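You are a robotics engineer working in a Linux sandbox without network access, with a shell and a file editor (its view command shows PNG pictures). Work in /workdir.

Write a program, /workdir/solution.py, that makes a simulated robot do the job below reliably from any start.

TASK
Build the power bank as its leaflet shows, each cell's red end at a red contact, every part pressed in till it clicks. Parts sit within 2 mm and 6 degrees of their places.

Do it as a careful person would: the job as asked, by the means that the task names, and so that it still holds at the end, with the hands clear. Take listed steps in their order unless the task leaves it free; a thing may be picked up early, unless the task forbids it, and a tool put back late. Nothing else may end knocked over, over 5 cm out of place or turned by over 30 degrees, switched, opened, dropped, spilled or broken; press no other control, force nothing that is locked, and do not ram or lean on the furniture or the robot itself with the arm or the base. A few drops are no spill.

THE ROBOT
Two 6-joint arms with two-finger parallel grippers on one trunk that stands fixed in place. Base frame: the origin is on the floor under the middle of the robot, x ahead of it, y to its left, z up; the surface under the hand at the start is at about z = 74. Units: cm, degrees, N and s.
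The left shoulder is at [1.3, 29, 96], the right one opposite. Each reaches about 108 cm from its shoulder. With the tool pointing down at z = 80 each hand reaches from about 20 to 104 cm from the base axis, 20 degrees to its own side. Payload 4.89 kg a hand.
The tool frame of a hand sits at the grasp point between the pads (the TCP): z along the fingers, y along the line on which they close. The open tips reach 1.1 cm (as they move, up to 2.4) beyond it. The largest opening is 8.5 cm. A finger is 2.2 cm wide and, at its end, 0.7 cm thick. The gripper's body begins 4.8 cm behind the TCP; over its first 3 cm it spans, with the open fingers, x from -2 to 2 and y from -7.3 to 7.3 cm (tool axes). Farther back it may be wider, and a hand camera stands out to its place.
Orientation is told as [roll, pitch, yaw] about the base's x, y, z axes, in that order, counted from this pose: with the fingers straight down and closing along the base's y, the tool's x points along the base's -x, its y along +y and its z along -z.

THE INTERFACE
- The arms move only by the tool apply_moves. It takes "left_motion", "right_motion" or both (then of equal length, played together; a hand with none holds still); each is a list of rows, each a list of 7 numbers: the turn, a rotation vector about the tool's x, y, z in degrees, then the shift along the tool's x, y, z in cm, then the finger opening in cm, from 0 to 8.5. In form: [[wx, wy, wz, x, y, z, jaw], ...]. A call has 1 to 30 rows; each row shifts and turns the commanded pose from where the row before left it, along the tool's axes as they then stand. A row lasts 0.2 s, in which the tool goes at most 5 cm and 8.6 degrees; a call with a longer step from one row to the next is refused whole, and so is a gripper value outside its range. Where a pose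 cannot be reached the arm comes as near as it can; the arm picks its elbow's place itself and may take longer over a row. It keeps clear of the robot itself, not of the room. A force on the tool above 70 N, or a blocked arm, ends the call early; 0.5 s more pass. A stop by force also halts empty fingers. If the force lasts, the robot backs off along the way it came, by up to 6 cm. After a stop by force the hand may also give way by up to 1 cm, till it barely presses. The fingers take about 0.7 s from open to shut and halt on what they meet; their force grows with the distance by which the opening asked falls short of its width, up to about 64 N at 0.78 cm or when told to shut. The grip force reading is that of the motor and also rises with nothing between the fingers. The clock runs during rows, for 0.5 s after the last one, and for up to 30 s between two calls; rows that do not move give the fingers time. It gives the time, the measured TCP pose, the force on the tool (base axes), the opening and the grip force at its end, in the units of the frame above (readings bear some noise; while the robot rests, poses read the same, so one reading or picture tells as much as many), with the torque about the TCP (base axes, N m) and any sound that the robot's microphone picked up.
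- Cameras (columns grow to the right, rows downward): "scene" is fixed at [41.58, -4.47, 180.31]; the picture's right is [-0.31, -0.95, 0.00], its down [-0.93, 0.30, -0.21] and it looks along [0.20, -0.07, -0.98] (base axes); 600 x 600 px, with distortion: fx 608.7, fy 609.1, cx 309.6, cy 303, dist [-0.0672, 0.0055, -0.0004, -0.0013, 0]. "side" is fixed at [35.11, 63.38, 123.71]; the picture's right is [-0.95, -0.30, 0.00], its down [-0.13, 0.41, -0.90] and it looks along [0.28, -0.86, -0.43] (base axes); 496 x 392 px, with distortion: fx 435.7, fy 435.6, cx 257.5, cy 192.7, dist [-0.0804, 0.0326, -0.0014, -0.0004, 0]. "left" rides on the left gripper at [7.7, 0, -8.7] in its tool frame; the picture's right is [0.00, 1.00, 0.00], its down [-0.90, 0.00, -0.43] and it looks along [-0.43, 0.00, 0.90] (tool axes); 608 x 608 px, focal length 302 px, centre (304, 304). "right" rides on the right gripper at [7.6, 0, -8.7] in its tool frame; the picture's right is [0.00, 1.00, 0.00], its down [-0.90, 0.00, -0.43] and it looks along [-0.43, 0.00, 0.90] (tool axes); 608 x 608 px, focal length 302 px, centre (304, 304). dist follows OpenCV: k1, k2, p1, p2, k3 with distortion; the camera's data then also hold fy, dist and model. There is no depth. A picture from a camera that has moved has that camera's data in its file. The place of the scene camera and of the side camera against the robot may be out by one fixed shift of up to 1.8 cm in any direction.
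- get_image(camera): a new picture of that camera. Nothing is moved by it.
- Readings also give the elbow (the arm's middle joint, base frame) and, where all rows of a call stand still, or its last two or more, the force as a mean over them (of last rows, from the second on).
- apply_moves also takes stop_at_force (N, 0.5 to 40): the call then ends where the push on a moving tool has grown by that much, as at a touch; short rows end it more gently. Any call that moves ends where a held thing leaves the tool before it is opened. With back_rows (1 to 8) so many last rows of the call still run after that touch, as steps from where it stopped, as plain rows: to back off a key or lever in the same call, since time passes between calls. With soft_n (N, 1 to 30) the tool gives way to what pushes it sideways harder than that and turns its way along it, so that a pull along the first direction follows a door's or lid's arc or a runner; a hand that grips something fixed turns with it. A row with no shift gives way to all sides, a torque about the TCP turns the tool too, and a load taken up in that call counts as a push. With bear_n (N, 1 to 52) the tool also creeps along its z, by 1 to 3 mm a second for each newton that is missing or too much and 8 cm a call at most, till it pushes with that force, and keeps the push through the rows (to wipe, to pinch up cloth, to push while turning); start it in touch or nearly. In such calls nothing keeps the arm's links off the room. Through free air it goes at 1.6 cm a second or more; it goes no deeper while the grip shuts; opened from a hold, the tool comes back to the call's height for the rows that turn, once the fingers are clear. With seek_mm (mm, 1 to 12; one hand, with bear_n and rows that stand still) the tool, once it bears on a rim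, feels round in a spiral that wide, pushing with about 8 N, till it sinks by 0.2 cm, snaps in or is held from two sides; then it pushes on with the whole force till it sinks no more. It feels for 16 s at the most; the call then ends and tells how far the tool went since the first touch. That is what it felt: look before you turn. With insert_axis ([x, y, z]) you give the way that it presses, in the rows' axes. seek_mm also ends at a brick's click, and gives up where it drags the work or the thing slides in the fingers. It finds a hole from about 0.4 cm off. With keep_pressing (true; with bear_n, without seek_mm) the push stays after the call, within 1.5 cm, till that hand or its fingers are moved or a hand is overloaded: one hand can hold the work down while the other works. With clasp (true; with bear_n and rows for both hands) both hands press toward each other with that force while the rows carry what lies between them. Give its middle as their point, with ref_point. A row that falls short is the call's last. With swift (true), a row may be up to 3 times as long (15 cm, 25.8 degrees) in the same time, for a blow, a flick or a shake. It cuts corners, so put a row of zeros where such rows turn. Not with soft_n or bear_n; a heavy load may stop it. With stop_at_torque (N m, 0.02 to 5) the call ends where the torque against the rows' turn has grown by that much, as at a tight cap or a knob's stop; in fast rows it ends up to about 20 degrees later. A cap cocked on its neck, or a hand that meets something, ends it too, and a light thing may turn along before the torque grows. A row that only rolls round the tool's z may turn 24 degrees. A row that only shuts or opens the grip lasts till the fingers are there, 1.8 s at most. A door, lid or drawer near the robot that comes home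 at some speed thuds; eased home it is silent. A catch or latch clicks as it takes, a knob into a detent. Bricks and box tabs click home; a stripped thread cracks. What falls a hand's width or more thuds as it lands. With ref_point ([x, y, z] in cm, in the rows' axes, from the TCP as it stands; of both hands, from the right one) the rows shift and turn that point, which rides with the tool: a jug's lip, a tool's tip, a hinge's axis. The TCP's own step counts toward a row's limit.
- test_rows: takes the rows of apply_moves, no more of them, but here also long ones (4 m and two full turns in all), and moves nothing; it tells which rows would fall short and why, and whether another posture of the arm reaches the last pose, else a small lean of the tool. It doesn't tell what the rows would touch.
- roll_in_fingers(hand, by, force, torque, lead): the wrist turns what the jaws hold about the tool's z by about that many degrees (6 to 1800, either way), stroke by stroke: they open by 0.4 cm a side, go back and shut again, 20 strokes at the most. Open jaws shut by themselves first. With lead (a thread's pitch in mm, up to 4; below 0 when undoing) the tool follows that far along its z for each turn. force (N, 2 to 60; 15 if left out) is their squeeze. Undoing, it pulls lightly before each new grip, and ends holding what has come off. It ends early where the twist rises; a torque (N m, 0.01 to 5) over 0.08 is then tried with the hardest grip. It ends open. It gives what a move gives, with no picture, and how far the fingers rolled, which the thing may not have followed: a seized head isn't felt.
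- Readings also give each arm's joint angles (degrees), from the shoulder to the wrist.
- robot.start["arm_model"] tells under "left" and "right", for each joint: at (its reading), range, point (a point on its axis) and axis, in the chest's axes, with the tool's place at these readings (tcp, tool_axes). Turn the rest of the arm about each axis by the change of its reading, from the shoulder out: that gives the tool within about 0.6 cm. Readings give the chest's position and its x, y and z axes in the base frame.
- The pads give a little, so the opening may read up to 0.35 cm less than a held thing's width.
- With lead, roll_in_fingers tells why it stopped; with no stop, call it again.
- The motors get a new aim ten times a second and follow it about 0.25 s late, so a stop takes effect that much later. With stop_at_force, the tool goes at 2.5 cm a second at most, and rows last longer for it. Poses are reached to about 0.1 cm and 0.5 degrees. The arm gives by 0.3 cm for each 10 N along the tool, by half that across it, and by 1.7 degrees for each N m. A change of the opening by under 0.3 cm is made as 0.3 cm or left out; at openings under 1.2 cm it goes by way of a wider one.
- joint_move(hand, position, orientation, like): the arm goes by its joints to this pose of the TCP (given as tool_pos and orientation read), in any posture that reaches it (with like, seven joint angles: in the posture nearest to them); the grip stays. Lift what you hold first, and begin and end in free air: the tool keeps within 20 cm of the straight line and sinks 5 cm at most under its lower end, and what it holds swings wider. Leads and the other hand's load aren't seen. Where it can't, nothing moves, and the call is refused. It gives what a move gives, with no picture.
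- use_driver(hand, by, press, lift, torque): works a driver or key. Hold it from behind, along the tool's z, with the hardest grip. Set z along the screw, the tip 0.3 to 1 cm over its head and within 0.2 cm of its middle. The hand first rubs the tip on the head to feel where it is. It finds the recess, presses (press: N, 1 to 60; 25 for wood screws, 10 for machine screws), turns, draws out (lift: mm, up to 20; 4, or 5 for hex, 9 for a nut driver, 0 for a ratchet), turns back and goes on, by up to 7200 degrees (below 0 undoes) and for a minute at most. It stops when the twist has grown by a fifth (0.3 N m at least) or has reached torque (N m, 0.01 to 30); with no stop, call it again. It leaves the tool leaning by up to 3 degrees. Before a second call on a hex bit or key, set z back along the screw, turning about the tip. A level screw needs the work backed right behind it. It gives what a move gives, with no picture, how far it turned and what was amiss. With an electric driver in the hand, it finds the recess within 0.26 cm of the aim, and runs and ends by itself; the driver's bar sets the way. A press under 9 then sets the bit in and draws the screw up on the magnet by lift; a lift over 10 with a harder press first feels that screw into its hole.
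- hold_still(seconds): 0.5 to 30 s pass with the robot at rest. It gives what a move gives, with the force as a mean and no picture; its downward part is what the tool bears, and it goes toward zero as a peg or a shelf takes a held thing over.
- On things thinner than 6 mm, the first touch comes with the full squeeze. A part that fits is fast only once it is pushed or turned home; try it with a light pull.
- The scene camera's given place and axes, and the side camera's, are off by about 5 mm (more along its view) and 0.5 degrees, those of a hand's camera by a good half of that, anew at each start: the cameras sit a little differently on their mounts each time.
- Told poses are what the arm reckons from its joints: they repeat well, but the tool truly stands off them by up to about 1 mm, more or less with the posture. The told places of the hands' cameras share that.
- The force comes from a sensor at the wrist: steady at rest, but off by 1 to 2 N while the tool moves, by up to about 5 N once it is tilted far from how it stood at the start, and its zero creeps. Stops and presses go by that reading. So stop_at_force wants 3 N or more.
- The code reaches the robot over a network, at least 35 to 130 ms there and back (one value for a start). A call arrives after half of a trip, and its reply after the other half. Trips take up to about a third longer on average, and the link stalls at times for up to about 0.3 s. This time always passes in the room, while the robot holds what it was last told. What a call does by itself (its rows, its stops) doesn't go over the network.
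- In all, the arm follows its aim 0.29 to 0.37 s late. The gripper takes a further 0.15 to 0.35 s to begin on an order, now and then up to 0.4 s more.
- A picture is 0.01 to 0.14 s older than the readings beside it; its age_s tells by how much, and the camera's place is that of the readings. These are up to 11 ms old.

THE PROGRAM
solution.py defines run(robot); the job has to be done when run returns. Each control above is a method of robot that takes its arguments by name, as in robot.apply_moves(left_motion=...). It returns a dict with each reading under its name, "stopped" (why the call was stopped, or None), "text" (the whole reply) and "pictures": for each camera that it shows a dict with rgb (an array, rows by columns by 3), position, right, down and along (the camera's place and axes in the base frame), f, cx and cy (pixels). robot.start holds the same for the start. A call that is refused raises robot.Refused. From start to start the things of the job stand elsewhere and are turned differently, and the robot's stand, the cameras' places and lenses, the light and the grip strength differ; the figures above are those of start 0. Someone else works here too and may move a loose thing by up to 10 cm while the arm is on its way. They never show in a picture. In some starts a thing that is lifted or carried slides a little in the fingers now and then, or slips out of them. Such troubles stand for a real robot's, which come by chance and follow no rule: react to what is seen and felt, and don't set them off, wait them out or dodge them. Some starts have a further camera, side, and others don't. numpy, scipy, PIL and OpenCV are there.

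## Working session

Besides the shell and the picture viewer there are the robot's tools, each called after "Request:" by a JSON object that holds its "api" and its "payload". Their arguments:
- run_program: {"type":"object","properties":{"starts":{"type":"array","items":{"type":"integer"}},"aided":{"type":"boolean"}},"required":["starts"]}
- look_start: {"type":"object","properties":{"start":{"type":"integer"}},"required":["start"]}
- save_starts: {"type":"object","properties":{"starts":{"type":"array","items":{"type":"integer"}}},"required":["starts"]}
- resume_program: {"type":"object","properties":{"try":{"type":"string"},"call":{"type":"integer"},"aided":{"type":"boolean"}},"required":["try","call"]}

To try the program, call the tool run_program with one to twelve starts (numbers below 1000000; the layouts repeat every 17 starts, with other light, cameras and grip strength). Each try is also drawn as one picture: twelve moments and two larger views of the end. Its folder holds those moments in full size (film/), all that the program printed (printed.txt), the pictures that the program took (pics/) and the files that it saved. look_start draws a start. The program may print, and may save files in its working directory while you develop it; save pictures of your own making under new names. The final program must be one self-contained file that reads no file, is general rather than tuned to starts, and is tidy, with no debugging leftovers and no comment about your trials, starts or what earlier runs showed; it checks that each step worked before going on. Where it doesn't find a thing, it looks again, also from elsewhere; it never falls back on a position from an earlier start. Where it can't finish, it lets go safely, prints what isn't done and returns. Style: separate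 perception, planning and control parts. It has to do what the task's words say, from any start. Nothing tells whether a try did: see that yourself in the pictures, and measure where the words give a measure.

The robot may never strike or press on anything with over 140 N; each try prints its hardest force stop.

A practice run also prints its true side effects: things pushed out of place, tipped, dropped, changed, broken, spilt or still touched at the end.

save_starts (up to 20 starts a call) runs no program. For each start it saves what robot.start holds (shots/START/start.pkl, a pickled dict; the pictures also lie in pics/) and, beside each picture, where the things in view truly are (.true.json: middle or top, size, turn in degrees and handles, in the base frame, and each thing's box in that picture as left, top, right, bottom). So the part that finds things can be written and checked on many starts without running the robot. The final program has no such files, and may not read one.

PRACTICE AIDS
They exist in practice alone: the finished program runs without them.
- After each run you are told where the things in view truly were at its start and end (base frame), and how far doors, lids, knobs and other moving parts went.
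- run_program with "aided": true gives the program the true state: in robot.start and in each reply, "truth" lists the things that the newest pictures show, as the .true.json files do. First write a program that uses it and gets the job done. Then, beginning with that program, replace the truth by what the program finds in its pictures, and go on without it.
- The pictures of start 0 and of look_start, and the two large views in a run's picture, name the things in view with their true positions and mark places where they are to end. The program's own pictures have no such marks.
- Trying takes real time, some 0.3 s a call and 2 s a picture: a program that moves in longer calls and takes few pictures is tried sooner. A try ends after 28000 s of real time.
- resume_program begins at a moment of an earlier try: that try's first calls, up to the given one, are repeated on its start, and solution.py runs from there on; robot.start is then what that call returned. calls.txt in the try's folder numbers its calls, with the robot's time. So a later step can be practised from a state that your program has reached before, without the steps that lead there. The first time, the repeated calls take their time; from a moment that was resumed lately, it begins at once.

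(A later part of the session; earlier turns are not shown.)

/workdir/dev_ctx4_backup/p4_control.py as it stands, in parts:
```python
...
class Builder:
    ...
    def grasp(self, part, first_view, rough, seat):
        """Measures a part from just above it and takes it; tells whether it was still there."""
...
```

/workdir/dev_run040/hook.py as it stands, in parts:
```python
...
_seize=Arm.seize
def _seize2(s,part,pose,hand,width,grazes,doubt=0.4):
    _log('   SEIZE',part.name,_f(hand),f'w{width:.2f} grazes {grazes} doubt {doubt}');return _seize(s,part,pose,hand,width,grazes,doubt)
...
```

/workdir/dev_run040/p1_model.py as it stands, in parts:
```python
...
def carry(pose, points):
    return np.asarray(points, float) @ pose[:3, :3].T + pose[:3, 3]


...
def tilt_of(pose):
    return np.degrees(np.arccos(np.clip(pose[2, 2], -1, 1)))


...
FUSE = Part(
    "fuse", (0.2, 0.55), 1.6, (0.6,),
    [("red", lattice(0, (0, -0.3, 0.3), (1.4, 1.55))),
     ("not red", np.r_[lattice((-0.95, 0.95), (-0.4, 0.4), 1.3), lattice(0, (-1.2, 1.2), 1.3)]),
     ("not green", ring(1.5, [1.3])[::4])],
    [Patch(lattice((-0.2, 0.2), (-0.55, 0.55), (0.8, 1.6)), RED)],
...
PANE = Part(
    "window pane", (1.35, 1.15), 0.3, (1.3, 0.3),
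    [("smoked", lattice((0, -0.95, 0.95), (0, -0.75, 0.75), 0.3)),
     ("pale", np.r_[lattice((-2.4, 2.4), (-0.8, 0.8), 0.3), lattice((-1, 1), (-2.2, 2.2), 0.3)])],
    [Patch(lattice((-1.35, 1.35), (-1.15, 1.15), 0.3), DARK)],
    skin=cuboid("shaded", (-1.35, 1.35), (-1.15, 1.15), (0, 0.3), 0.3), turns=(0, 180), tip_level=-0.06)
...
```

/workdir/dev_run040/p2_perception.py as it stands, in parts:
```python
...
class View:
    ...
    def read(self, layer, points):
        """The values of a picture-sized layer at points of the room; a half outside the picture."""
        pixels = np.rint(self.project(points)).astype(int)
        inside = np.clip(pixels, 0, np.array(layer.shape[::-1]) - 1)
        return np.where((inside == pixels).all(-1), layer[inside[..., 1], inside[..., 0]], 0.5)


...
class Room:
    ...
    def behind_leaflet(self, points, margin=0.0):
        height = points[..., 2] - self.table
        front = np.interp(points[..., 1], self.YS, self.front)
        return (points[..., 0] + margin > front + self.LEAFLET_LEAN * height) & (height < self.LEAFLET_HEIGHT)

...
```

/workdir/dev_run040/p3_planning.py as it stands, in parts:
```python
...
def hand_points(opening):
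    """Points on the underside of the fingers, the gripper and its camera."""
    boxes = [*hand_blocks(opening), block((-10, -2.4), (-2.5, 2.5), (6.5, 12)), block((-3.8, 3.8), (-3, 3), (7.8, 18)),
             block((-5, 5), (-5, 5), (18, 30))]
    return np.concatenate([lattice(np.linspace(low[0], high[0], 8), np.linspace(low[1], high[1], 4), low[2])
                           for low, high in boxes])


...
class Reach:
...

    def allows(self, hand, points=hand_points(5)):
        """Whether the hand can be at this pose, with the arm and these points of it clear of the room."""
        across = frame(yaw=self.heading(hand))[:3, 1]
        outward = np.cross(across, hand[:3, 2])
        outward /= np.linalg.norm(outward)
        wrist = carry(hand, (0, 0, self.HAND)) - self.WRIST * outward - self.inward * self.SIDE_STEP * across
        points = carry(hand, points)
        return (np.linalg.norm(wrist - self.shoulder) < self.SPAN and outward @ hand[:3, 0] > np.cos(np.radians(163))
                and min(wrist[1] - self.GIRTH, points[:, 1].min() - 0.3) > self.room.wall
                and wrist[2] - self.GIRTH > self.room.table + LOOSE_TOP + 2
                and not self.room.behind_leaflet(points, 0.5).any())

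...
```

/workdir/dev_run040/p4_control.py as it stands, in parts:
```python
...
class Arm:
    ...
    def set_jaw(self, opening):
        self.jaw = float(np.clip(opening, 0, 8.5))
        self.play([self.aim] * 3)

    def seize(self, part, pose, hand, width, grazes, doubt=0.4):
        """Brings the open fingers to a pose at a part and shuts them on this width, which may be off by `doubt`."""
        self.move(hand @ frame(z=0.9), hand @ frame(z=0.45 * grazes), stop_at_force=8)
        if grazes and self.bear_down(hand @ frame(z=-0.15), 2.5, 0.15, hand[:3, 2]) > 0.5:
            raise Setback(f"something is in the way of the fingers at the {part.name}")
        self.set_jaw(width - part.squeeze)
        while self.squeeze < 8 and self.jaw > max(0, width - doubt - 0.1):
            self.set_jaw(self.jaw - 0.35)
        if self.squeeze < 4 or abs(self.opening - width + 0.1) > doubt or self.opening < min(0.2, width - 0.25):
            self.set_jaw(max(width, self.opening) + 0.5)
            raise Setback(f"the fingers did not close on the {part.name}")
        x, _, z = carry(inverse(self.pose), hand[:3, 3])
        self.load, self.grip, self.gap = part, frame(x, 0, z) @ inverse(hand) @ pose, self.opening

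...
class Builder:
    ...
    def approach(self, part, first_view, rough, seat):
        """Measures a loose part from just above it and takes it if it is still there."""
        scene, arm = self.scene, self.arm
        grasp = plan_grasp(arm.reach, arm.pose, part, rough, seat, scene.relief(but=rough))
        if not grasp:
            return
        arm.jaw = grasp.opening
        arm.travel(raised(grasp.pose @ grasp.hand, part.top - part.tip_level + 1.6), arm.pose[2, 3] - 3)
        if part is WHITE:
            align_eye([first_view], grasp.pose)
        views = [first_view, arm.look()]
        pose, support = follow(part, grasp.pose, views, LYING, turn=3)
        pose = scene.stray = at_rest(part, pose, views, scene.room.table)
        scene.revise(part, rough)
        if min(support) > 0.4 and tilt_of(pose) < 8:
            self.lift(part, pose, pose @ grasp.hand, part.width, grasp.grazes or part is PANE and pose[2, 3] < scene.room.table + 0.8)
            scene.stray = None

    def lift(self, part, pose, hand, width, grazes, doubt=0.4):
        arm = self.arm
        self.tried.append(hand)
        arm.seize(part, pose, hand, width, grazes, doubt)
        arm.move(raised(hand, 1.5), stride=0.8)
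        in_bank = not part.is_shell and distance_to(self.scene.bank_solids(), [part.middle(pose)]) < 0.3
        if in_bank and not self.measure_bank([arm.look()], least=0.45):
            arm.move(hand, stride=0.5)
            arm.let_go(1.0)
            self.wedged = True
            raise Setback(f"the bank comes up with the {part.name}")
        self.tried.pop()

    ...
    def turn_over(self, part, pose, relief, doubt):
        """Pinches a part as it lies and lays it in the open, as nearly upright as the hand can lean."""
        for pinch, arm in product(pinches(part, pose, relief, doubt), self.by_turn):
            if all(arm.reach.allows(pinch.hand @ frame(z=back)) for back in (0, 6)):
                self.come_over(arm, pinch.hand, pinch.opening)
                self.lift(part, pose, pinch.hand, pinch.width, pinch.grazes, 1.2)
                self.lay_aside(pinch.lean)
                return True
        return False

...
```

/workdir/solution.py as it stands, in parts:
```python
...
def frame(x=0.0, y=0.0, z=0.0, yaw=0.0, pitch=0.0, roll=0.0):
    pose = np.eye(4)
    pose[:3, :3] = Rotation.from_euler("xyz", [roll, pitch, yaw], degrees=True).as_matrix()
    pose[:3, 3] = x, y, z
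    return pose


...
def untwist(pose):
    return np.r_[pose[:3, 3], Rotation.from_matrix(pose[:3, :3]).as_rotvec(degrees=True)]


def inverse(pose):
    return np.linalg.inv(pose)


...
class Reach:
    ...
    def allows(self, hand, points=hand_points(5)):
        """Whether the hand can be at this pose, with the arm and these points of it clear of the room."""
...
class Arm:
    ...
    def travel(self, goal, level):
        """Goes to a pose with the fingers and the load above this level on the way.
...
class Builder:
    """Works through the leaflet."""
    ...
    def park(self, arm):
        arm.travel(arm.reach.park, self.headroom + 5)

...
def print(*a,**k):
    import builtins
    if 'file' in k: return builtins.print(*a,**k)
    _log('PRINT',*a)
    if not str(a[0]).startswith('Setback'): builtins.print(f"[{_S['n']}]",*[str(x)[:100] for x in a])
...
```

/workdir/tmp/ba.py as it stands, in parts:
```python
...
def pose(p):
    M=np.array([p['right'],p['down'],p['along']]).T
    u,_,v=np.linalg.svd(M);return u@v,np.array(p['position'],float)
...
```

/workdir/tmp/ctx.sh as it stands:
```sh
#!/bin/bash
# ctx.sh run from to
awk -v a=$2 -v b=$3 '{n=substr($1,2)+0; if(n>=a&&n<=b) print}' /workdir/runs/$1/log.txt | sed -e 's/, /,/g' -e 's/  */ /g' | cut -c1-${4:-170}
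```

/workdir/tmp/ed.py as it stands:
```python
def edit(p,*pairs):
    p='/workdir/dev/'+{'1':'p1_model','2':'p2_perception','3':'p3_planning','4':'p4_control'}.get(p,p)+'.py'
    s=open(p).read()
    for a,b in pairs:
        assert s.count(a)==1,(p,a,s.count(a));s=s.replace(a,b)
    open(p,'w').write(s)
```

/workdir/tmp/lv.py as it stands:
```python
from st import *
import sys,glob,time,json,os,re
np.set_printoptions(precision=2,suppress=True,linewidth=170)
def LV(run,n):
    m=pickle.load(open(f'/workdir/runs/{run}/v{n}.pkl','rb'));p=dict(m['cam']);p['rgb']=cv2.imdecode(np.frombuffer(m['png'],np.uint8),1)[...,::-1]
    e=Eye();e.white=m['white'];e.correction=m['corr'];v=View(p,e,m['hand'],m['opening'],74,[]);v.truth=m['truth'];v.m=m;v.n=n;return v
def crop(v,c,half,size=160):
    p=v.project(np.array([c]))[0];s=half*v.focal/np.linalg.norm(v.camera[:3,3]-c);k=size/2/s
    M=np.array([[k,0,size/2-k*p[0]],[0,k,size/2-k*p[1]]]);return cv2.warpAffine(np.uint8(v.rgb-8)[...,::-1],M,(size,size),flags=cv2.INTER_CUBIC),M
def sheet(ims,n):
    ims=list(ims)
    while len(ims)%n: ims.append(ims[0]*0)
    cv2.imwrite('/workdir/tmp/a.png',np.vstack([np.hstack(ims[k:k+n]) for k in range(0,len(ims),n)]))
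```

```bash
cd /workdir; cat tmp/sv.py; grep -n "^FUSE" -A22 dev/p1_model.py; grep -n "^PANE" -A10 dev/p1_model.py; grep -n "^LEAFLET" -B22 -A20 dev/p1_model.py
```

```text
"""sv.py RUN:N[,N] ... : crops of the views of a find around the true place of the part"""
from lv import *
NM={'white bottom shell':'white bottom','grey middle shell':'grey middle','cell':'lithium','torch module':'torch','control board':'control','fuse':'fuse','display':'charge','top cover':'top cover','window pane':'pane','power button':'button'}
ims=[];half=float(os.environ.get('H',3));size=int(os.environ.get('S',250))
for a in sys.argv[1:]:
    R,ns=a.split(':')
    for n in ns.split(','):
        fs=sorted(int(re.findall(r'find(\d+)',x)[-1]) for x in glob.glob(f'../runs/{R}/find*.pkl'));n=min(fs,key=lambda k:abs(k-int(n)))
        d=pickle.load(open(f'../runs/{R}/find{n}.pkl','rb'));vs=[LV(R,k) for k in d['views']]
        c=[t for v in vs for t in v.truth if NM[d['part']] in t['name']]
        t=min(c,key=lambda t:np.linalg.norm(np.array(t['centre'])-d['near'])) if c else dict(centre=d['near'],tilt=None,yaw=None)
        print(R,n,d['part'],np.round(t['centre'],2),t['tilt'],t['yaw'])
        ims+=[crop(v,np.array(t['centre']),half,size)[0] for v in vs]+[np.zeros((size,size,3),np.uint8)]*(3-len(vs))
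sheet(ims,6)
256:FUSE_X, FUSE_Y = 5.5, 0.9
257-GREY = shell("grey middle shell", 1.17, 2.08, "greyish",
258-             [Patch(oblong(FUSE_X, y, 0.075, 0.57, 1.94), DARK, weight=3) for y in (-FUSE_Y, FUSE_Y)],
259-             [block((5.1, 5.9), (-1.67, 1.67), (0, 1.92))], tip_level=0.9)
260-
261-CELL = Part(
262-    "cell", (3.25, 0.92), 0.92, (0.92, 1.4),
263-    [("red", lattice((2.7, 2.45, 2.95), (0, -0.4, 0.4), 0.75)),
264-     ("green", lattice((-2.8, -1.6, -0.4, 0.8, 1.7), (-0.45, 0, 0.45), 0.75)),
265-     ("green", lattice((-2.8, -2.2), (-0.45, 0, 0.45), 0.75)),
266-     ("green", lattice((1.0, 1.7), (-0.45, 0, 0.45), 0.75))],
267-    [Patch(np.r_[barrel(0.91, (-3.15, 2.27)), barrel(0.84, [-3.22])], GREEN),
268-     Patch(np.r_[barrel(0.91, (2.27, 3.13)), barrel(0.84, [3.2])], RED)],
269-    [block((-3.1, 3.1), (-y, y), (-z, z)) for y, z in ((0.8, 0.4), (0.4, 0.8), (0.63, 0.63))],
270-    skin=drum("green", 0.91, (-3.2, 2.27), 0.7, (1, 2, 0)) + drum("red", 0.91, (2.27, 3.2), 0.35, (1, 2, 0)),
271-    tip_level=-0.28, squeeze=0.4, margin=1.1, bottom=-0.92)
272-
273-TORCH = Part(
274-    "torch module", (1.4, 1.1), 0.9, (1.3, 0.3),
275-    [("yellow", lattice(1.07, (0, -0.55, 0.55), 0.9)),
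276-     ("light", lattice((-0.8, -0.4, 0.0), (-0.5, 0, 0.5), 0.9)),
277-     ("not yellow", lattice((-0.8, -0.2, 2.0), (-0.5, 0.5), 0.9)),
278-     ("not green", lattice((-0.8, 0.5), (-0.5, 0.5), 0.9))],
--
304:FUSE = Part(
305-    "fuse", (0.2, 0.55), 1.6, (0.6,),
306-    [("red", lattice(0, (0, -0.3, 0.3), (1.4, 1.55))),
307-     ("not red", np.r_[lattice((-0.95, 0.95), (-0.4, 0.4), 1.3), lattice(0, (-1.2, 1.2), 1.3)]),
308-     ("not green", ring(1.5, [1.3])[::4])],
309-    [Patch(lattice((-0.2, 0.2), (-0.55, 0.55), (0.8, 1.6)), RED)],
310-    skin=(cuboid("red", (-0.2, 0.2), (-0.55, 0.55), (0.8, 1.6), 0.16)
311-          + cuboid("metal", (-0.03, 0.03), (-0.53, 0.53), (0, 0.8), 0.2).marked("any", (-1, 1), (-0.2, 0.2), (0, 1))),
312-    turns=(0, 180), tip_level=1.22, grip_shift=0.65, squeeze=1.1, foot=(0.15, 0, 1.1))
313-
314-DISPLAY = Part(
315-    "display", (1.1, 0.9), 0.9, (1.3, 0.3),
316-    [("green", lattice(0.65, (-0.05, -0.3, 0.2), 0.9)),
317-     ("not green", np.r_[lattice((-0.5, 0.0, 1.05), (-0.4, 0.4), 0.9), lattice(0.65, (-0.8, 0.8), 0.9)]),
318-     ("not green", lattice((-0.9, 0.1, 1.05), (-0.75, 0.75), 0.9)),
319-     ("dim", lattice((-0.75, -0.35, 0.05), (-0.55, 0, 0.55), 0.9))],
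320-    [Patch(lattice((-0.99, 0.99), (-0.79, 0.79), 0.9), DARK),
321-     Patch(lattice((0.47, 0.84), (-0.5, 0.4), 0.9), GREEN)],
322-    skin=sum((cuboid("white", xs, ys, (0.89, 0.9), 0.4) for side in (-1, 1)
323-              for xs, ys in (((-1.1, 1.1), (0.79 * side, 0.9 * side)), ((0.99 * side, 1.1 * side), (-0.8, 0.8)))),
324-             cuboid("white", (-1.1, 1.1), (-0.9, 0.9), (0, 0.9), 0.28).marked("black", (-1, 1), (-0.8, 0.8), (0.89, 1))
325-             .marked("green", (0.47, 0.84), (-0.5, 0.4), (0.89, 1)).marked("any", (-0.8, 0.3), (-0.55, 0.55), (0.89, 1))),
326-    back="plain", tip_level=0.5)
340:PANE = Part(
341-    "window pane", (1.35, 1.15), 0.3, (1.3, 0.3),
342-    [("smoked", lattice((0, -0.95, 0.95), (0, -0.75, 0.75), 0.3)),
343-     ("pale", np.r_[lattice((-2.4, 2.4), (-0.8, 0.8), 0.3), lattice((-1, 1), (-2.2, 2.2), 0.3)])],
344-    [Patch(lattice((-1.35, 1.35), (-1.15, 1.15), 0.3), DARK)],
345-    skin=cuboid("shaded", (-1.35, 1.35), (-1.15, 1.15), (0, 0.3), 0.3), turns=(0, 180), tip_level=-0.06)
346-
347-STEM = 0.6
348-BUTTON = Part(
349-    "power button", (0.6, 0.6), 1.2, (0.0, 0.5),
350-    [("orange", lattice((0, -0.25, 0.25), (0, -0.25, 0.25), 1.1)),
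349-    "power button", (0.6, 0.6), 1.2, (0.0, 0.5),
350-    [("orange", lattice((0, -0.25, 0.25), (0, -0.25, 0.25), 1.1)),
351-     ("not orange", ring(1.3, [0.9])[::4])],
352-    [Patch(np.r_[ring(0.59, (STEM, 1.1)), ring(0.52, [1.2])], ORANGE)],
353-    skin=drum("orange", 0.6, (STEM, 1.2), 0.15) + drum("orange", 0.25, (0, STEM - 0.01), 0.1),
354-    turns=tuple(range(0, 360, 30)), tip_level=0.75, foot=(0.35, -0.62, 0.5))
355-
356-
357-@dataclass(eq=False)
358-class Step:
359-    part: Part
360-    seat: np.ndarray            # the part's pose in the frame of the bottom shell
361-    release: float              # how far above its seat the fingers let go of it
362-    face: float                 # level of the face that is pressed, above its origin
363-    spots: tuple = (0.0,)       # places along it where it is pressed, in turn
364-    force: float = 45           # how hard it is pressed at first
365-
366-
367-def cell_steps(level):
368-    return [Step(CELL, frame(x, y, level), 1.1, 0.92, force=22) for x in BAY_X[::-1] for y in (-BAY_Y, BAY_Y)]
369-
370-
371:LEAFLET = [*cell_steps(1.18),
372-           Step(TORCH, frame(7.31, 0, 0.29), 0.2, 0.9),
373-           Step(GREY, frame(z=1.2), 0.3, 2.08, (1.0, 3.2, -5.5, 0.0)),
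374-           *cell_steps(3.28),
375-           Step(BOARD, frame(PORT_X, 0, 2.37), 0.55, 0.78),
376-           Step(FUSE, frame(FUSE_X, -FUSE_Y, 2.42), 0.0, 1.6, (0.65,)),
377-           Step(FUSE, frame(FUSE_X, FUSE_Y, 2.42), 0.0, 1.6, (0.65,)),
378-           Step(DISPLAY, frame(PORT_X, WINDOW_Y, 3.15), 0.15, 0.9),
379-           Step(COVER, frame(z=3.28), 0.35, 1.3, (0.0, 4.5, -6.0, 2.0)),
380-           Step(PANE, frame(PORT_X, WINDOW_Y, 4.28), 0.44, 0.3),
381-           Step(BUTTON, frame(PORT_X, BUTTON_Y, 4.03), 0.25, 1.2)]
382-
383-
384-def filled(host, places):
385-    """A shell as it looks with cells at these places."""
386-    if not len(places):
387-        return host
388-    caps, wraps = (np.concatenate([points + place for place in places]) for _, points in CELL.signature[:2])
389-    marks = np.concatenate([points for _, points in host.signature[:2]])
390-    bare = [mark for mark in marks if np.abs(places[:, :2] + [2.4, 0] - mark[:2]).sum(1).min() > 0.5]
391-    signature = [("red", caps), ("green", wraps)] + ([("reddish", np.array(bare))] if bare else [])
```

```bash
cd /workdir; bash tmp/ctx.sh 041_start131 1119 1313 150 | grep -v "^\[[0-9]*\] [lr] [0-9]* .* w 8.[45]" | grep -v "74.0[0-9]*,-\?3[78]\|73.9[0-9]*,-\?3[78]" | awk '!s[$0]++' | sed -e 's/\[-\?[0-9.]*,-\?[0-9.]*,\(-\?[0-9.]*\)\] tip/y\1 tip/' | head -130
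```

```text
[1119] FIND window pane [1115,1117,1119] 4s 1.94 [ 55. -21.9 74.2] t0 err [ 0.01 0.04 -0.25] 0.4 tilt 170
[1120] r 7 [55.08,-21.78,79.3] y-46.4 tip 3.04 F [-0.1,-0.1,1.1] w 3.52 0.0 
[1120] SEIZE window pane (55.01,-21.86,76.27) y-46.6 p-0.0 r0.0 w2.30 grazes True doubt 0.4
[1121] r 3 [55.04,-21.81,76.77] y-46.4 tip 0.51 F [-0.5,-0.2,0.7] w 3.52 0.0 
[1122] r 1 [55.04,-21.81,76.57] y-46.4 tip 0.31 F [-0.2,0.1,1.3] w 3.52 0.1 
[1123] r 1 [55.02,-21.81,76.47] y-46.4 tip 0.21 F [-0.2,-0.1,1.5] w 3.52 0.1 
[1124] r 1 [55.03,-21.8,76.3] y-46.4 tip 0.04 F [-0.5,0.1,3.0] w 3.52 0.2 
[1125] r 1 [55.03,-21.8,76.3] y-46.4 tip 0.04 F [-0.9,0.0,6.9] w 3.52 0.4 
[1126] r 3 [55.04,-21.79,76.4] y-46.7 tip 0.07 F [-1.8,0.4,8.9] w 2.29 20.5 
[1127] r 4 [55.05,-21.85,77.78] y-46.7 tip 1.45 F [-0.7,0.6,0.3] w 2.29 19.5 
[1128] r 10 [44.33,-13.51,81.44] y-91.0 tip 5.11 F [0.8,0.5,1.2] w 2.29 19.1 
[1129] fit top cover [1129] (45.00,-6.10,77.25) y-91.0 p0.0 r-0.0 [0.87] err [-0. 0. -0.1] 0.0 tilt 0 
[1130] r 2 [44.25,-13.54,81.46] y-91.0 tip 5.13 F [0.9,0.8,1.2] w 2.29 19.7 
[1131] r 2 [44.24,-13.55,81.54] y-91.0 tip 5.21 F [0.4,1.1,0.7] w 2.29 19.1 
[1132] r 1 [44.24,-13.55,81.34] y-91.0 tip 5.01 F [0.7,0.8,1.2] w 2.29 19.5 
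[1133] r 1 [44.26,-13.55,81.06] y-91.0 tip 4.73 F [-0.2,0.3,0.2] w 2.29 19.4 
[1134] r 3 [44.26,-13.55,81.06] y-91.0 tip 4.75 F [-0.1,0.1,0.2] w 2.73 0.1 
[1135] r 4 [44.3,-13.54,83.58] y-91.0 tip 7.27 F [-0.6,0.5,0.6] w 2.73 0.1 
[1136] fit window pane [1136] (44.27,-13.49,78.47) y-91.0 p0.7 r-0.0 [0.81] err [-0.03 0.11 0.02] -0.0 tilt 180 
[1136] fit top cover [1136] (44.98,-6.11,77.27) y-91.0 p0.0 r0.0 [0.86] err [-0.02 -0.01 -0.08] 0.0 tilt 0 
[1137] r 2 [44.31,-13.6,83.37] y-91.0 tip 7.04 F [-0.3,0.5,0.2] w 0.0 39.3 
[1138] r 3 [44.31,-13.6,83.38] y-91.0 tip 7.05 F [-0.3,0.7,0.2] w 0.0 39.6 
[1139] r 2 [44.21,-13.65,81.29] y-91.0 tip 4.96 F [-0.6,0.5,0.9] w 0.0 39.9 
[1140] r 1 [44.21,-13.64,81.09] y-91.0 tip 4.76 F [-0.2,0.3,2.6] w 0.0 41.4 
[1141] r 1 [44.22,-13.64,81.06] y-90.9 tip 4.73 F [-1.6,-0.2,9.1] w 0.0 41.9 
[1142] r 1 [44.25,-13.63,81.02] y-90.9 tip 4.69 F [-2.7,-1.1,16.7] w 0.0 42.2 
[1143] r 1 [44.28,-13.62,81.0] y-90.8 tip 4.67 F [-4.3,-2.0,24.4] w 0.0 41.9 
[1144] r 1 [44.34,-13.6,80.99] y-90.8 tip 4.66 F [-5.8,-2.9,32.5] w 0.0 41.6 
[1145] r 1 [44.36,-13.59,80.98] y-90.7 tip 4.65 F [-4.5,-2.5,37.5] w 0.0 41.8 
[1146] r 1 [44.37,-13.57,80.97] y-90.7 tip 4.64 F [-4.0,-2.9,44.6] w 0.0 41.8 
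[1147] r 1 [44.38,-13.56,80.96] y-90.7 tip 4.63 F [-3.7,-2.9,51.8] w 0.0 41.8 
[1148] r 4 [44.24,-13.67,83.45] y-90.9 tip 7.12 F [-0.3,0.0,0.1] w 0.0 39.9 
[1149] r 3 [44.25,-13.67,83.46] y-90.9 tip 7.16 F [-0.3,0.2,0.3] w 2.79 0.1 
[1150] fit window pane [1150] (44.43,-13.38,78.49) y-90.7 p0.9 r0.0 [0.84] err [0.03 0.12 0.04] 0.3 tilt 180 
[1150] fit top cover [1150] (45.11,-5.99,77.28) y-90.7 p0.0 r-0.0 [0.87] err [ 0.01 0.01 -0.07] 0.3 tilt 0 
[1151] r 2 [44.41,-13.53,83.44] y-90.9 tip 7.11 F [-0.2,-0.1,0.1] w 0.0 41.5 
[1152] r 3 [44.41,-13.53,83.44] y-90.9 tip 7.11 F [-0.5,0.2,-0.1] w 0.0 41.3 
[1153] r 2 [44.43,-13.49,81.35] y-90.9 tip 5.02 F [0.2,-0.1,1.1] w 0.0 41.6 
[1154] r 1 [44.44,-13.51,81.1] y-90.9 tip 4.77 F [-0.2,-0.1,2.7] w 0.0 42.0 
[1155] r 1 [44.44,-13.51,81.06] y-90.8 tip 4.73 F [-1.5,-0.9,8.4] w 0.0 41.7 
[1156] r 1 [44.46,-13.51,81.03] y-90.8 tip 4.70 F [-3.2,-2.2,16.3] w 0.0 41.9 
[1157] r 1 [44.47,-13.5,81.0] y-90.7 tip 4.67 F [-2.8,-2.2,23.7] w 0.0 41.9 
[1158] r 1 [44.49,-13.49,80.99] y-90.7 tip 4.66 F [-3.8,-2.9,29.5] w 0.0 42.1 
[1159] r 1 [44.5,-13.48,80.98] y-90.6 tip 4.65 F [-3.0,-2.8,36.7] w 0.0 42.2 
[1160] r 1 [44.52,-13.46,80.98] y-90.6 tip 4.65 F [-2.4,-3.2,44.6] w 0.0 42.0 
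[1161] r 1 [44.54,-13.45,80.97] y-90.6 tip 4.64 F [-3.9,-4.0,51.8] w 0.0 41.8 
[1162] r 4 [44.42,-13.49,83.38] y-90.8 tip 7.05 F [-0.5,-0.4,0.7] w 0.0 41.8 
[1163] r 3 [44.42,-13.49,83.37] y-90.8 tip 7.07 F [-0.4,-0.3,1.0] w 2.79 0.1 
[1163] PRINT Setback: the window pane has not clicked in
[1167] r 2 [44.42,-13.49,83.37] y-90.8 tip 7.07 F [0.0,-0.3,0.6] w 2.79 0.0 
[1168] r 3 [44.39,-13.47,85.84] y-90.8 tip 9.54 F [-0.4,-0.1,0.6] w 2.79 0.0 
[1174] fit top cover [1170,1172,1174] (45.22,-5.87,77.31) y-90.4 p-0.0 r0.1 [0.85 0.74 0.77] err [ 0.02 0.03 -0.04] -0.4 tilt 0 
[1174] FIND window pane [1170,1172,1174] 7s 1.88 [ 44.7 -13.4 78.7] t0 err [0.21 0.03 0.13] -0.3 tilt 180 | 0.16 [48.7 -9.7 78.3] t33 err [ 4.2 3.71 -
[1180] FIND window pane [1176,1178,1180] 2s 1.86 [ 44.6 -13.4 78.7] t0 err [0.09 0.02 0.13] -1.0 tilt 180 | 0.15 [ 47.4 -12.5 75. ] t30 err [ 2.9 0.87
[1181] r 5 [44.55,-13.31,83.85] y-90.8 tip 7.59 F [-0.4,0.3,0.6] w 3.52 0.1 
[1181] SEIZE window pane (44.59,-13.38,80.85) y-91.0 p-0.0 r0.0 w2.30 grazes True doubt 0.4
[1182] r 3 [44.52,-13.33,81.37] y-90.8 tip 5.11 F [-0.6,-0.1,0.9] w 3.52 0.1 
[1183] r 1 [44.52,-13.32,81.16] y-90.8 tip 4.90 F [-1.3,0.1,1.3] w 3.52 0.0 
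[1184] r 1 [44.52,-13.33,81.06] y-90.8 tip 4.80 F [-1.4,0.4,1.3] w 3.52 0.1 
[1185] r 1 [44.54,-13.33,80.91] y-90.8 tip 4.65 F [-1.0,0.1,2.5] w 3.52 0.0 
[1186] r 1 [44.55,-13.33,80.88] y-90.8 tip 4.62 F [-1.8,-0.3,6.2] w 3.52 0.5 
[1187] r 3 [44.54,-13.31,81.01] y-90.8 tip 4.66 F [-2.4,-0.3,7.6] w 2.0 1.6 
[1188] r 3 [44.57,-13.35,81.06] y-90.7 tip 4.71 F [-2.6,0.7,9.5] w 1.61 1.1 
[1189] r 3 [44.57,-13.34,81.0] y-90.8 tip 4.69 F [-0.5,-0.5,0.7] w 2.75 0.1 
[1189] PRINT Setback: the fingers did not close on the window pane
[1193] r 2 [44.57,-13.34,81.0] y-90.8 tip 4.69 F [-0.7,-0.3,0.7] w 2.75 0.0 
[1194] r 4 [44.54,-13.37,84.56] y-90.8 tip 8.25 F [-0.9,0.1,0.8] w 2.75 0.0 
[1200] fit top cover [1196,1198,1200] (45.23,-5.89,77.31) y-90.3 p-0.1 r0.1 [0.86 0.72 0.76] err [ 0.03 0.01 -0.04] -0.3 tilt 0 
[1200] FIND window pane [1196,1198,1200] 8s 1.94 [ 44.7 -13.4 78.7] t0 err [0.15 0.01 0.13] -0.2 tilt 180 | 0.17 [48.9 -9.7 78.4] t16 err [ 4.27 3.68 
[1206] FIND window pane [1202,1204,1206] 3s 1.85 [ 44.8 -13.4 78.7] t0 err [0.19 0.02 0.13] -0.3 tilt 180 | 0.14 [ 47.7 -13.2 75.4] t59 err [ 3.06 0.1
[1207] r 5 [44.54,-13.38,83.43] y-90.4 tip 7.13 F [-0.4,-0.4,1.2] w 2.79 0.1 
[1208] fit window pane [1208] (44.58,-13.26,78.53) y-90.0 p1.0 r-0.0 [0.83] err [-0.02 0.14 0.08] -0.0 tilt 180 
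[1208] fit top cover [1208] (45.21,-5.90,77.31) y-90.3 p0.0 r-0.0 [0.87] err [ 0.01 -0. -0.04] -0.3 tilt 0 
[1209] r 2 [44.54,-13.38,83.43] y-90.5 tip 7.10 F [-0.5,-0.4,1.1] w 0.0 40.2 
[1210] r 3 [44.54,-13.38,83.43] y-90.5 tip 7.10 F [-0.2,-0.2,0.9] w 0.0 39.8 
[1211] r 2 [44.53,-13.37,81.33] y-90.5 tip 5.00 F [-0.6,-0.2,1.0] w 0.0 40.4 
[1212] r 1 [44.53,-13.4,81.08] y-90.5 tip 4.75 F [-1.0,-0.7,2.3] w 0.0 41.9 
[1213] r 1 [44.54,-13.41,81.05] y-90.4 tip 4.72 F [-2.2,-1.4,8.7] w 0.0 41.9 
[1214] r 1 [44.57,-13.38,81.01] y-90.4 tip 4.68 F [-3.8,-2.1,16.4] w 0.0 42.1 
[1215] r 1 [44.6,-13.38,80.99] y-90.3 tip 4.66 F [-5.7,-0.5,24.0] w 0.0 42.2 
[1216] r 1 [44.65,-13.38,80.99] y-90.3 tip 4.66 F [-5.1,-0.6,31.4] w 0.0 42.0 
[1217] r 1 [44.66,-13.38,80.98] y-90.2 tip 4.65 F [-3.7,-0.5,36.0] w 0.0 41.7 
[1218] r 1 [44.68,-13.38,80.97] y-90.2 tip 4.64 F [-5.3,-1.2,44.2] w 0.0 42.1 
[1219] r 1 [44.68,-13.38,80.96] y-90.2 tip 4.63 F [-2.6,-0.7,50.6] w 0.0 42.1 
[1220] r 1 [44.69,-13.38,80.95] y-90.2 tip 4.62 F [-4.2,-1.5,58.4] w 0.0 41.2 
[1221] r 5 [44.55,-13.46,83.44] y-90.5 tip 7.11 F [-0.3,0.4,0.4] w 0.0 40.1 
[1222] r 3 [44.64,-13.43,83.46] y-90.0 tip 7.16 F [-0.7,0.3,0.3] w 2.79 0.0 
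[1223] fit window pane [1223] (44.77,-13.24,78.52) y-89.9 p0.8 r0.0 [0.82] err [0.07 0.16 0.07] 0.1 tilt 180 
[1223] fit top cover [1223] (45.36,-5.88,77.30) y-90.1 p0.0 r-0.0 [0.86] err [-0.04 0.02 -0.05] -0.1 tilt 0 
[1224] r 2 [44.82,-13.4,83.43] y-90.0 tip 7.10 F [-0.6,0.5,-0.4] w 0.0 41.1 
[1225] r 3 [44.83,-13.4,83.43] y-90.0 tip 7.10 F [-0.4,0.6,-0.4] w 0.0 41.6 
[1226] r 2 [44.76,-13.39,81.32] y-90.0 tip 4.99 F [0.0,0.3,0.7] w 0.0 40.9 
[1227] r 1 [44.8,-13.4,81.07] y-90.0 tip 4.74 F [-0.3,0.8,2.6] w 0.0 41.6 
[1228] r 1 [44.8,-13.4,81.04] y-90.0 tip 4.71 F [-1.3,-0.2,8.2] w 0.0 41.2 
[1229] r 1 [44.8,-13.4,81.02] y-89.9 tip 4.69 F [-1.2,-0.4,15.2] w 0.0 41.6 
[1230] r 1 [44.81,-13.38,81.0] y-89.9 tip 4.67 F [-2.4,-1.5,23.5] w 0.0 42.1 
[1231] r 1 [44.83,-13.37,80.99] y-89.9 tip 4.66 F [-4.0,-2.2,31.7] w 0.0 41.7 
[1232] r 1 [44.84,-13.36,80.98] y-89.8 tip 4.65 F [-2.8,-2.0,36.6] w 0.0 42.1 
[1233] r 1 [44.85,-13.35,80.97] y-89.8 tip 4.64 F [-2.0,-2.0,43.8] w 0.0 42.1 
[1234] r 1 [44.85,-13.35,80.96] y-89.8 tip 4.63 F [-2.3,0.2,50.1] w 0.0 42.0 
[1235] r 1 [44.85,-13.35,80.95] y-89.8 tip 4.62 F [-1.4,0.1,57.6] w 0.0 41.9 
[1236] r 5 [44.75,-13.42,83.43] y-90.0 tip 7.10 F [-1.2,0.6,-0.1] w 0.0 41.5 
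[1237] r 3 [44.75,-13.42,83.42] y-90.0 tip 7.12 F [-0.9,0.1,0.1] w 2.79 0.0 
[1237] PRINT Setback: the window pane has not clicked in
[1241] r 2 [44.75,-13.42,83.43] y-90.0 tip 7.13 F [-0.7,0.5,0.0] w 2.79 0.1 
[1242] r 3 [44.81,-13.42,85.94] y-90.0 tip 9.64 F [-0.1,-0.5,-0.1] w 2.79 0.1 
[1248] fit top cover [1244,1246,1248] (45.45,-5.81,77.29) y-90.0 p-0.0 r0.0 [0.86 0.72 0.76] err [ 0.05 -0.01 -0.06] -0.0 tilt 0 
[1248] FIND window pane [1244,1246,1248] 9s 1.87 [ 45. -13.3 78.7] t0 err [ 0.22 -0.01 0.13] 0.0 tilt 180 | 0.21 [ 45.4 -16.2 74.9] t47 err [ 0.63 -2.
[1254] FIND window pane [1250,1252,1254] 4s 1.86 [ 45. -13.3 78.7] t0 err [ 0.23 -0. 0.13] 0.2 tilt 180 | 0.15 [ 48. -12.3 75.5] t61 err [ 3.18 0.99 -
[1255] r 30 [43.75,-14.18,84.54] y148.3 tip 8.37 F [0.0,-0.3,0.7] w 4.16 0.1 
[1256] r 6 [45.06,-13.25,83.95] y-179.8 tip 7.78 F [-0.8,0.2,0.6] w 4.16 0.0 
[1256] SEIZE window pane (45.03,-13.30,80.89) y-180.0 p-0.0 r0.0 w2.71 grazes True doubt 1.2
[1257] r 3 [45.01,-13.26,81.42] y-179.9 tip 5.25 F [-0.3,0.0,0.6] w 4.16 0.1 
[1258] r 1 [45.01,-13.25,81.29] y-179.9 tip 5.12 F [-0.3,0.3,0.7] w 4.16 0.1 
[1259] r 1 [44.98,-13.25,81.09] y-179.9 tip 4.92 F [-0.7,0.1,0.8] w 4.16 0.0 
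[1260] r 1 [45.0,-13.26,81.0] y-179.9 tip 4.83 F [-1.1,0.3,0.7] w 4.16 0.1 
[1261] r 1 [45.01,-13.27,80.81] y-179.9 tip 4.64 F [-0.8,-0.7,1.7] w 4.16 0.0 
[1262] r 1 [45.02,-13.27,80.81] y-179.9 tip 4.64 F [-0.9,-0.4,1.4] w 4.16 0.1 
[1263] r 1 [45.02,-13.28,80.8] y-179.9 tip 4.63 F [-0.4,-1.1,3.2] w 4.16 0.5 
[1264] r 3 [45.05,-13.21,81.09] y-179.8 tip 4.76 F [-0.7,1.1,1.9] w 2.35 0.0 stopped in row 2 (right hand): the held thing left the tool; th
[1264] PRINT Setback: the right arm stopped: stopped in row 2 (right hand): the held thing left the tool; the commanded pose is now the measured one
[1268] r 2 [45.05,-13.23,81.09] y-179.8 tip 4.76 F [-0.9,0.6,1.2] w 2.35 0.0 
[1269] r 4 [45.05,-13.21,84.52] y-179.8 tip 8.19 F [-0.4,0.0,0.0] w 2.35 0.1 
[1275] fit top cover [1271,1273,1275] (45.45,-5.78,77.33) y-89.8 p-0.1 r-0.1 [0.74 0.86 0.82] err [-0.05 0.02 -0.02] 0.2 tilt 0 
[1275] FIND window pane [1271,1273,1275] 8s 1.84 [ 44.9 -13.4 78.7] t0 err [-0.03 -0.11 0.12] 0.3 tilt 180 | 0.22 [ 44.1 -15.7 76.5] t48 err [-0.76 -2
[1281] FIND window pane [1277,1279,1281] 3s 1.84 [ 44.9 -13.5 78.7] t0 err [-0.04 -0.19 0.13] 0.3 tilt 180 | 0.20 [ 44.8 -15.6 75.3] t30 err [-0.07 -2
[1282] r 14 [44.88,-13.31,83.42] y-89.6 tip 7.12 F [-0.5,-0.2,0.9] w 2.84 0.0 
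[1283] fit window pane [1283] (44.89,-13.15,78.54) y-89.8 p1.6 r0.0 [0.83] err [-0.01 0.15 0.09] 0.2 tilt 180 
[1283] fit top cover [1283] (45.45,-5.79,77.29) y-89.8 p0.0 r-0.0 [0.87] err [-0.05 0.01 -0.06] 0.2 tilt 0 
[1284] r 2 [44.87,-13.31,83.42] y-89.5 tip 7.09 F [-0.2,0.0,0.7] w 0.0 37.9 
```

```bash
cd /workdir; cat > dev/x7.py <<'EOF'

def run(robot):
    import re
    b=Builder(robot);b.scene.room.wall=-200
    for arm in b.arms: b.park(arm)
    for arm in b.arms[::-1]:
        s=arm.reach.inward
        arm.travel(frame(50,0,91),85)
        for x in (30,38,48,62,78):
            out=[]
            for z in (79,91,98):
                for yaw in (0,90,179,-90):
                    poses=[arm.aim]+[frame(x,s*y,z,yaw) for y in (0,*range(16,60,2))]
                    ms=[untwist(inverse(p)@q) for p,q in zip(poses,poses[1:])]
                    rows=[np.r_[m[3:]*arm.TOOL_AXES,m[:3]*arm.TOOL_AXES,8.5].tolist() for m in ms]
                    t=robot.test_rows(**{arm.side+'_motion':rows})['text']
                    m=re.search(r'row (\d+): the arm would meet the other',t)
                    n=re.search(r'rows? (\d+)',t)
                    mine=next((abs(p[1,3]) for p in poses[1:] if not arm.reach.allows(p)),99)
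                    out.append(f"{abs(poses[int(n.group(1))][1,3]):.0f}{'*' if m and m.group(1)==n.group(1) else ''}/{mine:.0f}" if n else '-')
                out.append('|')
            print(arm.side,x,*out)
        print(t[:300])
        b.park(arm)
EOF
python3 - <<'EOF'
s=''.join(open(f'/workdir/dev/{n}.py').read() for n in ('p1_model','p2_perception','p3_planning','p4_control','x7'))
open('/workdir/solution.py','w').write(s)
EOF
grep -n "def at_rest" -A22 dev/p2_perception.py
```

```text
353:def at_rest(part, pose, views, table):
354-    """A measured pose without the errors that the part's roundness and its way of lying rule out."""
355-    if part is CELL:
356-        pose = frame(*pose[:3, 3], yaw_of(pose), pitch_of(pose))
357-    if part is PANE and tilt_of(pose) > 90:
358-        pose = pose @ frame(z=PANE.top, roll=180)
359-    if part is BUTTON:
360-        pose = button_at_rest(pose, views, table)
361-    if tilt_of(pose) > 4:
362-        return pose
363-    height = pose[2, 3] - table
364-    rest = min(part.rests, key=lambda rest: abs(rest - height))
365-    near = -0.1 < height - rest < 0.3 if part is CELL else abs(height - rest) < 0.2 + 0.04 * part.half[0]
366-    return raised(levelled(pose), max(0.5 * (rest - height) * near, -part.bottom - height))
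367-
368-
369-def fit_alone(view, part, rough, spread):
370-    """Measures a spotted part in the one view; returns its pose and the support."""
371-    pose = lock_on(view, part, rough, (), 0.7, min(30, 30 / part.half[0]) if len(part.turns) <= 2 else 0)
372-    pose, (support,) = measure(part, [(view, pose, ())], pose, spread)
373-    return pose, support
374-
375-
```

Request:
{"api": "run_program", "payload": {"starts": [0], "aided": true}}

```text
start 0: the program ran to its end; ended at 23 s after 126 calls; force stops 0; side effects: none; picture: runs/042_start0/film.png
truly, at the start (base frame, cm): white bottom shell middle [50.9, -24.0, 74.7], turned 169.0 degrees; grey middle shell middle [59.6, -43.4, 75.2], turned 94.0 degrees; torch module middle [76.2, -12.6, 75.7], turned -96.0 degrees; green control board middle [79.3, -17.9, 75.8], turned -82.0 degrees; charge display middle [81.8, -12.4, 75.7], turned -78.0 degrees; red blade fuse middle [82.3, -22.7, 75.4], turned -88.0 degrees; red blade fuse middle [76.7, -23.0, 75.4], turned -88.0 degrees; teal top cover middle [75.8, -47.6, 74.6], turned 69.0 degrees; smoked window pane middle [82.5, -29.3, 75.4], turned -95.0 degrees; orange power button middle [76.1, -4.4, 74.6], turned -1.0 degrees; green lithium cell middle [54.3, -2.0, 74.9], turned -118.0 degrees; green lithium cell middle [72.3, 16.5, 75.4], turned 84.0 degrees; green lithium cell middle [76.5, 16.1, 75.4], turned -96.0 degrees; green lithium cell middle [80.7, 15.7, 75.4], turned -96.0 degrees; green lithium cell middle [60.1, -8.5, 74.9], turned -105.0 degrees; green lithium cell middle [71.3, 7.2, 75.4], turned -96.0 degrees
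truly, at the end (base frame, cm): white bottom shell middle [50.9, -24.0, 74.7], turned 169.0 degrees; grey middle shell middle [59.6, -43.4, 75.2], turned 94.0 degrees; torch module middle [76.2, -12.6, 75.7], turned -96.0 degrees; green control board middle [79.3, -17.9, 75.8], turned -82.0 degrees; charge display middle [81.8, -12.4, 75.7], turned -78.0 degrees; red blade fuse middle [82.3, -22.7, 75.4], turned -88.0 degrees; red blade fuse middle [76.7, -23.0, 75.4], turned -88.0 degrees; teal top cover middle [75.8, -47.6, 74.6], turned 69.0 degrees; smoked window pane middle [82.5, -29.3, 75.4], turned -95.0 degrees; orange power button middle [76.1, -4.4, 74.6], turned -1.0 degrees; green lithium cell middle [54.3, -2.0, 74.9], turned -118.0 degrees; green lithium cell middle [72.3, 16.5, 75.4], turned 84.0 degrees; green lithium cell middle [76.5, 16.1, 75.4], turned -96.0 degrees; green lithium cell middle [80.7, 15.7, 75.4], turned -96.0 degrees; green lithium cell middle [60.1, -8.5, 74.9], turned -105.0 degrees; green lithium cell middle [71.3, 7.2, 75.4], turned -96.0 degrees
left 30 48/46 48/46 0/46 48/46 | 36*/44 36*/44 0/44 36*/44 | 20*/42 20*/42 0/42 20*/42 |
left 38 46/44 46/44 0/44 46/44 | 44/42 44/42 0/42 44/42 | 36*/40 36*/40 0/40 36*/40 |
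left 48 42/40 42/40 0/40 42/40 | 40/38 40/38 0/38 40/38 | 38/36 38/36 0/36 38/36 |
left 62 32/30 32/30 0/30 32/30 | 30/28 30/28 0/28 30/28 | 28/26 28/26 0/26 28/26 |
left 78 18/16 18/16 0/16 18/16 | 16/16 16/16 0/16 16/16 | 16/16 16/16 0/16 16/16 |
left hand would fall short: row 2, 3, 4, 5, 6, 7, 8, 9, 10, 11, 12, 13, 14, 15, 16, 17, 18, 19, 20, 21, 22, 23 (row 2: joint 3 at its end (1 is at the shoulder); short by 6.1 cm and 0.0 degrees; no clear posture reaches the last pose from here)
right 30 48/46 48/46 48/46 48/46 | 36*/44 36*/44 36*/44 36*/44 | 20*/42 20*/42 20*/42 20*/42 |
right 38 46/44 46/44 46/44 46/44 | 44/42 44/42 44/42 44/42 | 38*/40 38*/40 38*/40 38*/40 |
right 48 42/40 42/40 42/40 42/40 | 40/38 40/38 40/38 40/38 | 38/36 38/36 38/36 38/36 |
right 62 32/30 32/30 32/30 32/30 | 30/28 30/28 30/28 30/28 | 28/26 28/26 28/26 28/26 |
right 78 18/16 18/16 18/16 18/16 | 16/16 16/16 16/16 16/16 | 16/16 16/16 16/16 16/16 |
right hand would fall short: row 2, 3, 4, 5, 6, 7, 8, 9, 10, 11, 12, 13, 14, 15, 16, 17, 18, 19, 20, 21, 22, 23 (row 2: joint 3 at its end (1 is at the shoulder); short by 6.5 cm and 0.0 degrees; no clear posture reaches the last pose from here)
```

```bash
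cd /workdir/tmp; cat > e90.py <<'EOF'
from ed import edit
edit('3',('''        """Whether the hand can be at this pose, with the arm and these points of it clear of the room."""
''','''        """Whether the hand can be at this pose, with the arm and these points of it clear of the room."""
'''),
('''    def allows(self, hand, points=hand_points(5)):''','''    def crosses(self, hand):
        """Whether the hand is so far over on the other side, so near and so high that the arms would meet."""
        x, y, z = carry(hand, (0, 0, self.HAND)) - self.shoulder
        return self.inward * y > 58 + 2.1 * x - 2.3 * z

    def allows(self, hand, points=hand_points(5)):'''),
('''                and not self.room.behind_leaflet(points, 0.5).any())''','''                and not self.crosses(hand) and not self.room.behind_leaflet(points, 0.5).any())'''))
edit('4',('''    def seize(self, part, pose, hand, width, grazes, doubt=0.4):
        """Brings the open fingers to a pose at a part and shuts them on this width, which may be off by `doubt`."""
''','''    def seize(self, part, pose, hand, width, grazes, rough=False):
        """Brings the open fingers to a pose at a part and shuts them on this width; gently if that is a rough one."""
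        doubt, squeeze = (1.2, min(part.squeeze, 0.4)) if rough else (0.4, part.squeeze)
'''),
('''        self.set_jaw(width - part.squeeze)
''','''        self.set_jaw(width - squeeze)
'''),
('''    def lift(self, part, pose, hand, width, grazes, doubt=0.4):''','''    def lift(self, part, pose, hand, width, grazes, rough=False):'''),
('''        arm.seize(part, pose, hand, width, grazes, doubt)''','''        arm.seize(part, pose, hand, width, grazes, rough)'''),
('''pinch.width, pinch.grazes, 1.2)''','''pinch.width, pinch.grazes, rough=True)'''),
('''        if min(support) > 0.4 and tilt_of(pose) < 8:
            self.lift(part, pose, pose @ grasp.hand, part.width, grasp.grazes or part is PANE and pose[2, 3] < scene.room.table + 0.8)
''','''        height = pose[2, 3] - scene.room.table
        on_its_head = part is FUSE and height < 0.15
        if min(support) > 0.4 and tilt_of(pose) < 8 and not on_its_head:
            self.lift(part, pose, pose @ grasp.hand, part.width, grasp.grazes or part is PANE and height < 0.8)
'''))
edit('hook',('''def _seize2(s,part,pose,hand,width,grazes,doubt=0.4):''','''def _seize2(s,part,pose,hand,width,grazes,doubt=False):'''))
EOF
python3 e90.py; H=3 S=250 python3 sv.py 041_start132:633,686
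```

```text
041_start132 633 fuse [ 84.4 -19.2  74.2] 90 -135.0
041_start132 682 fuse [ 84.4 -19.2  74.2] 90 -135.0
```

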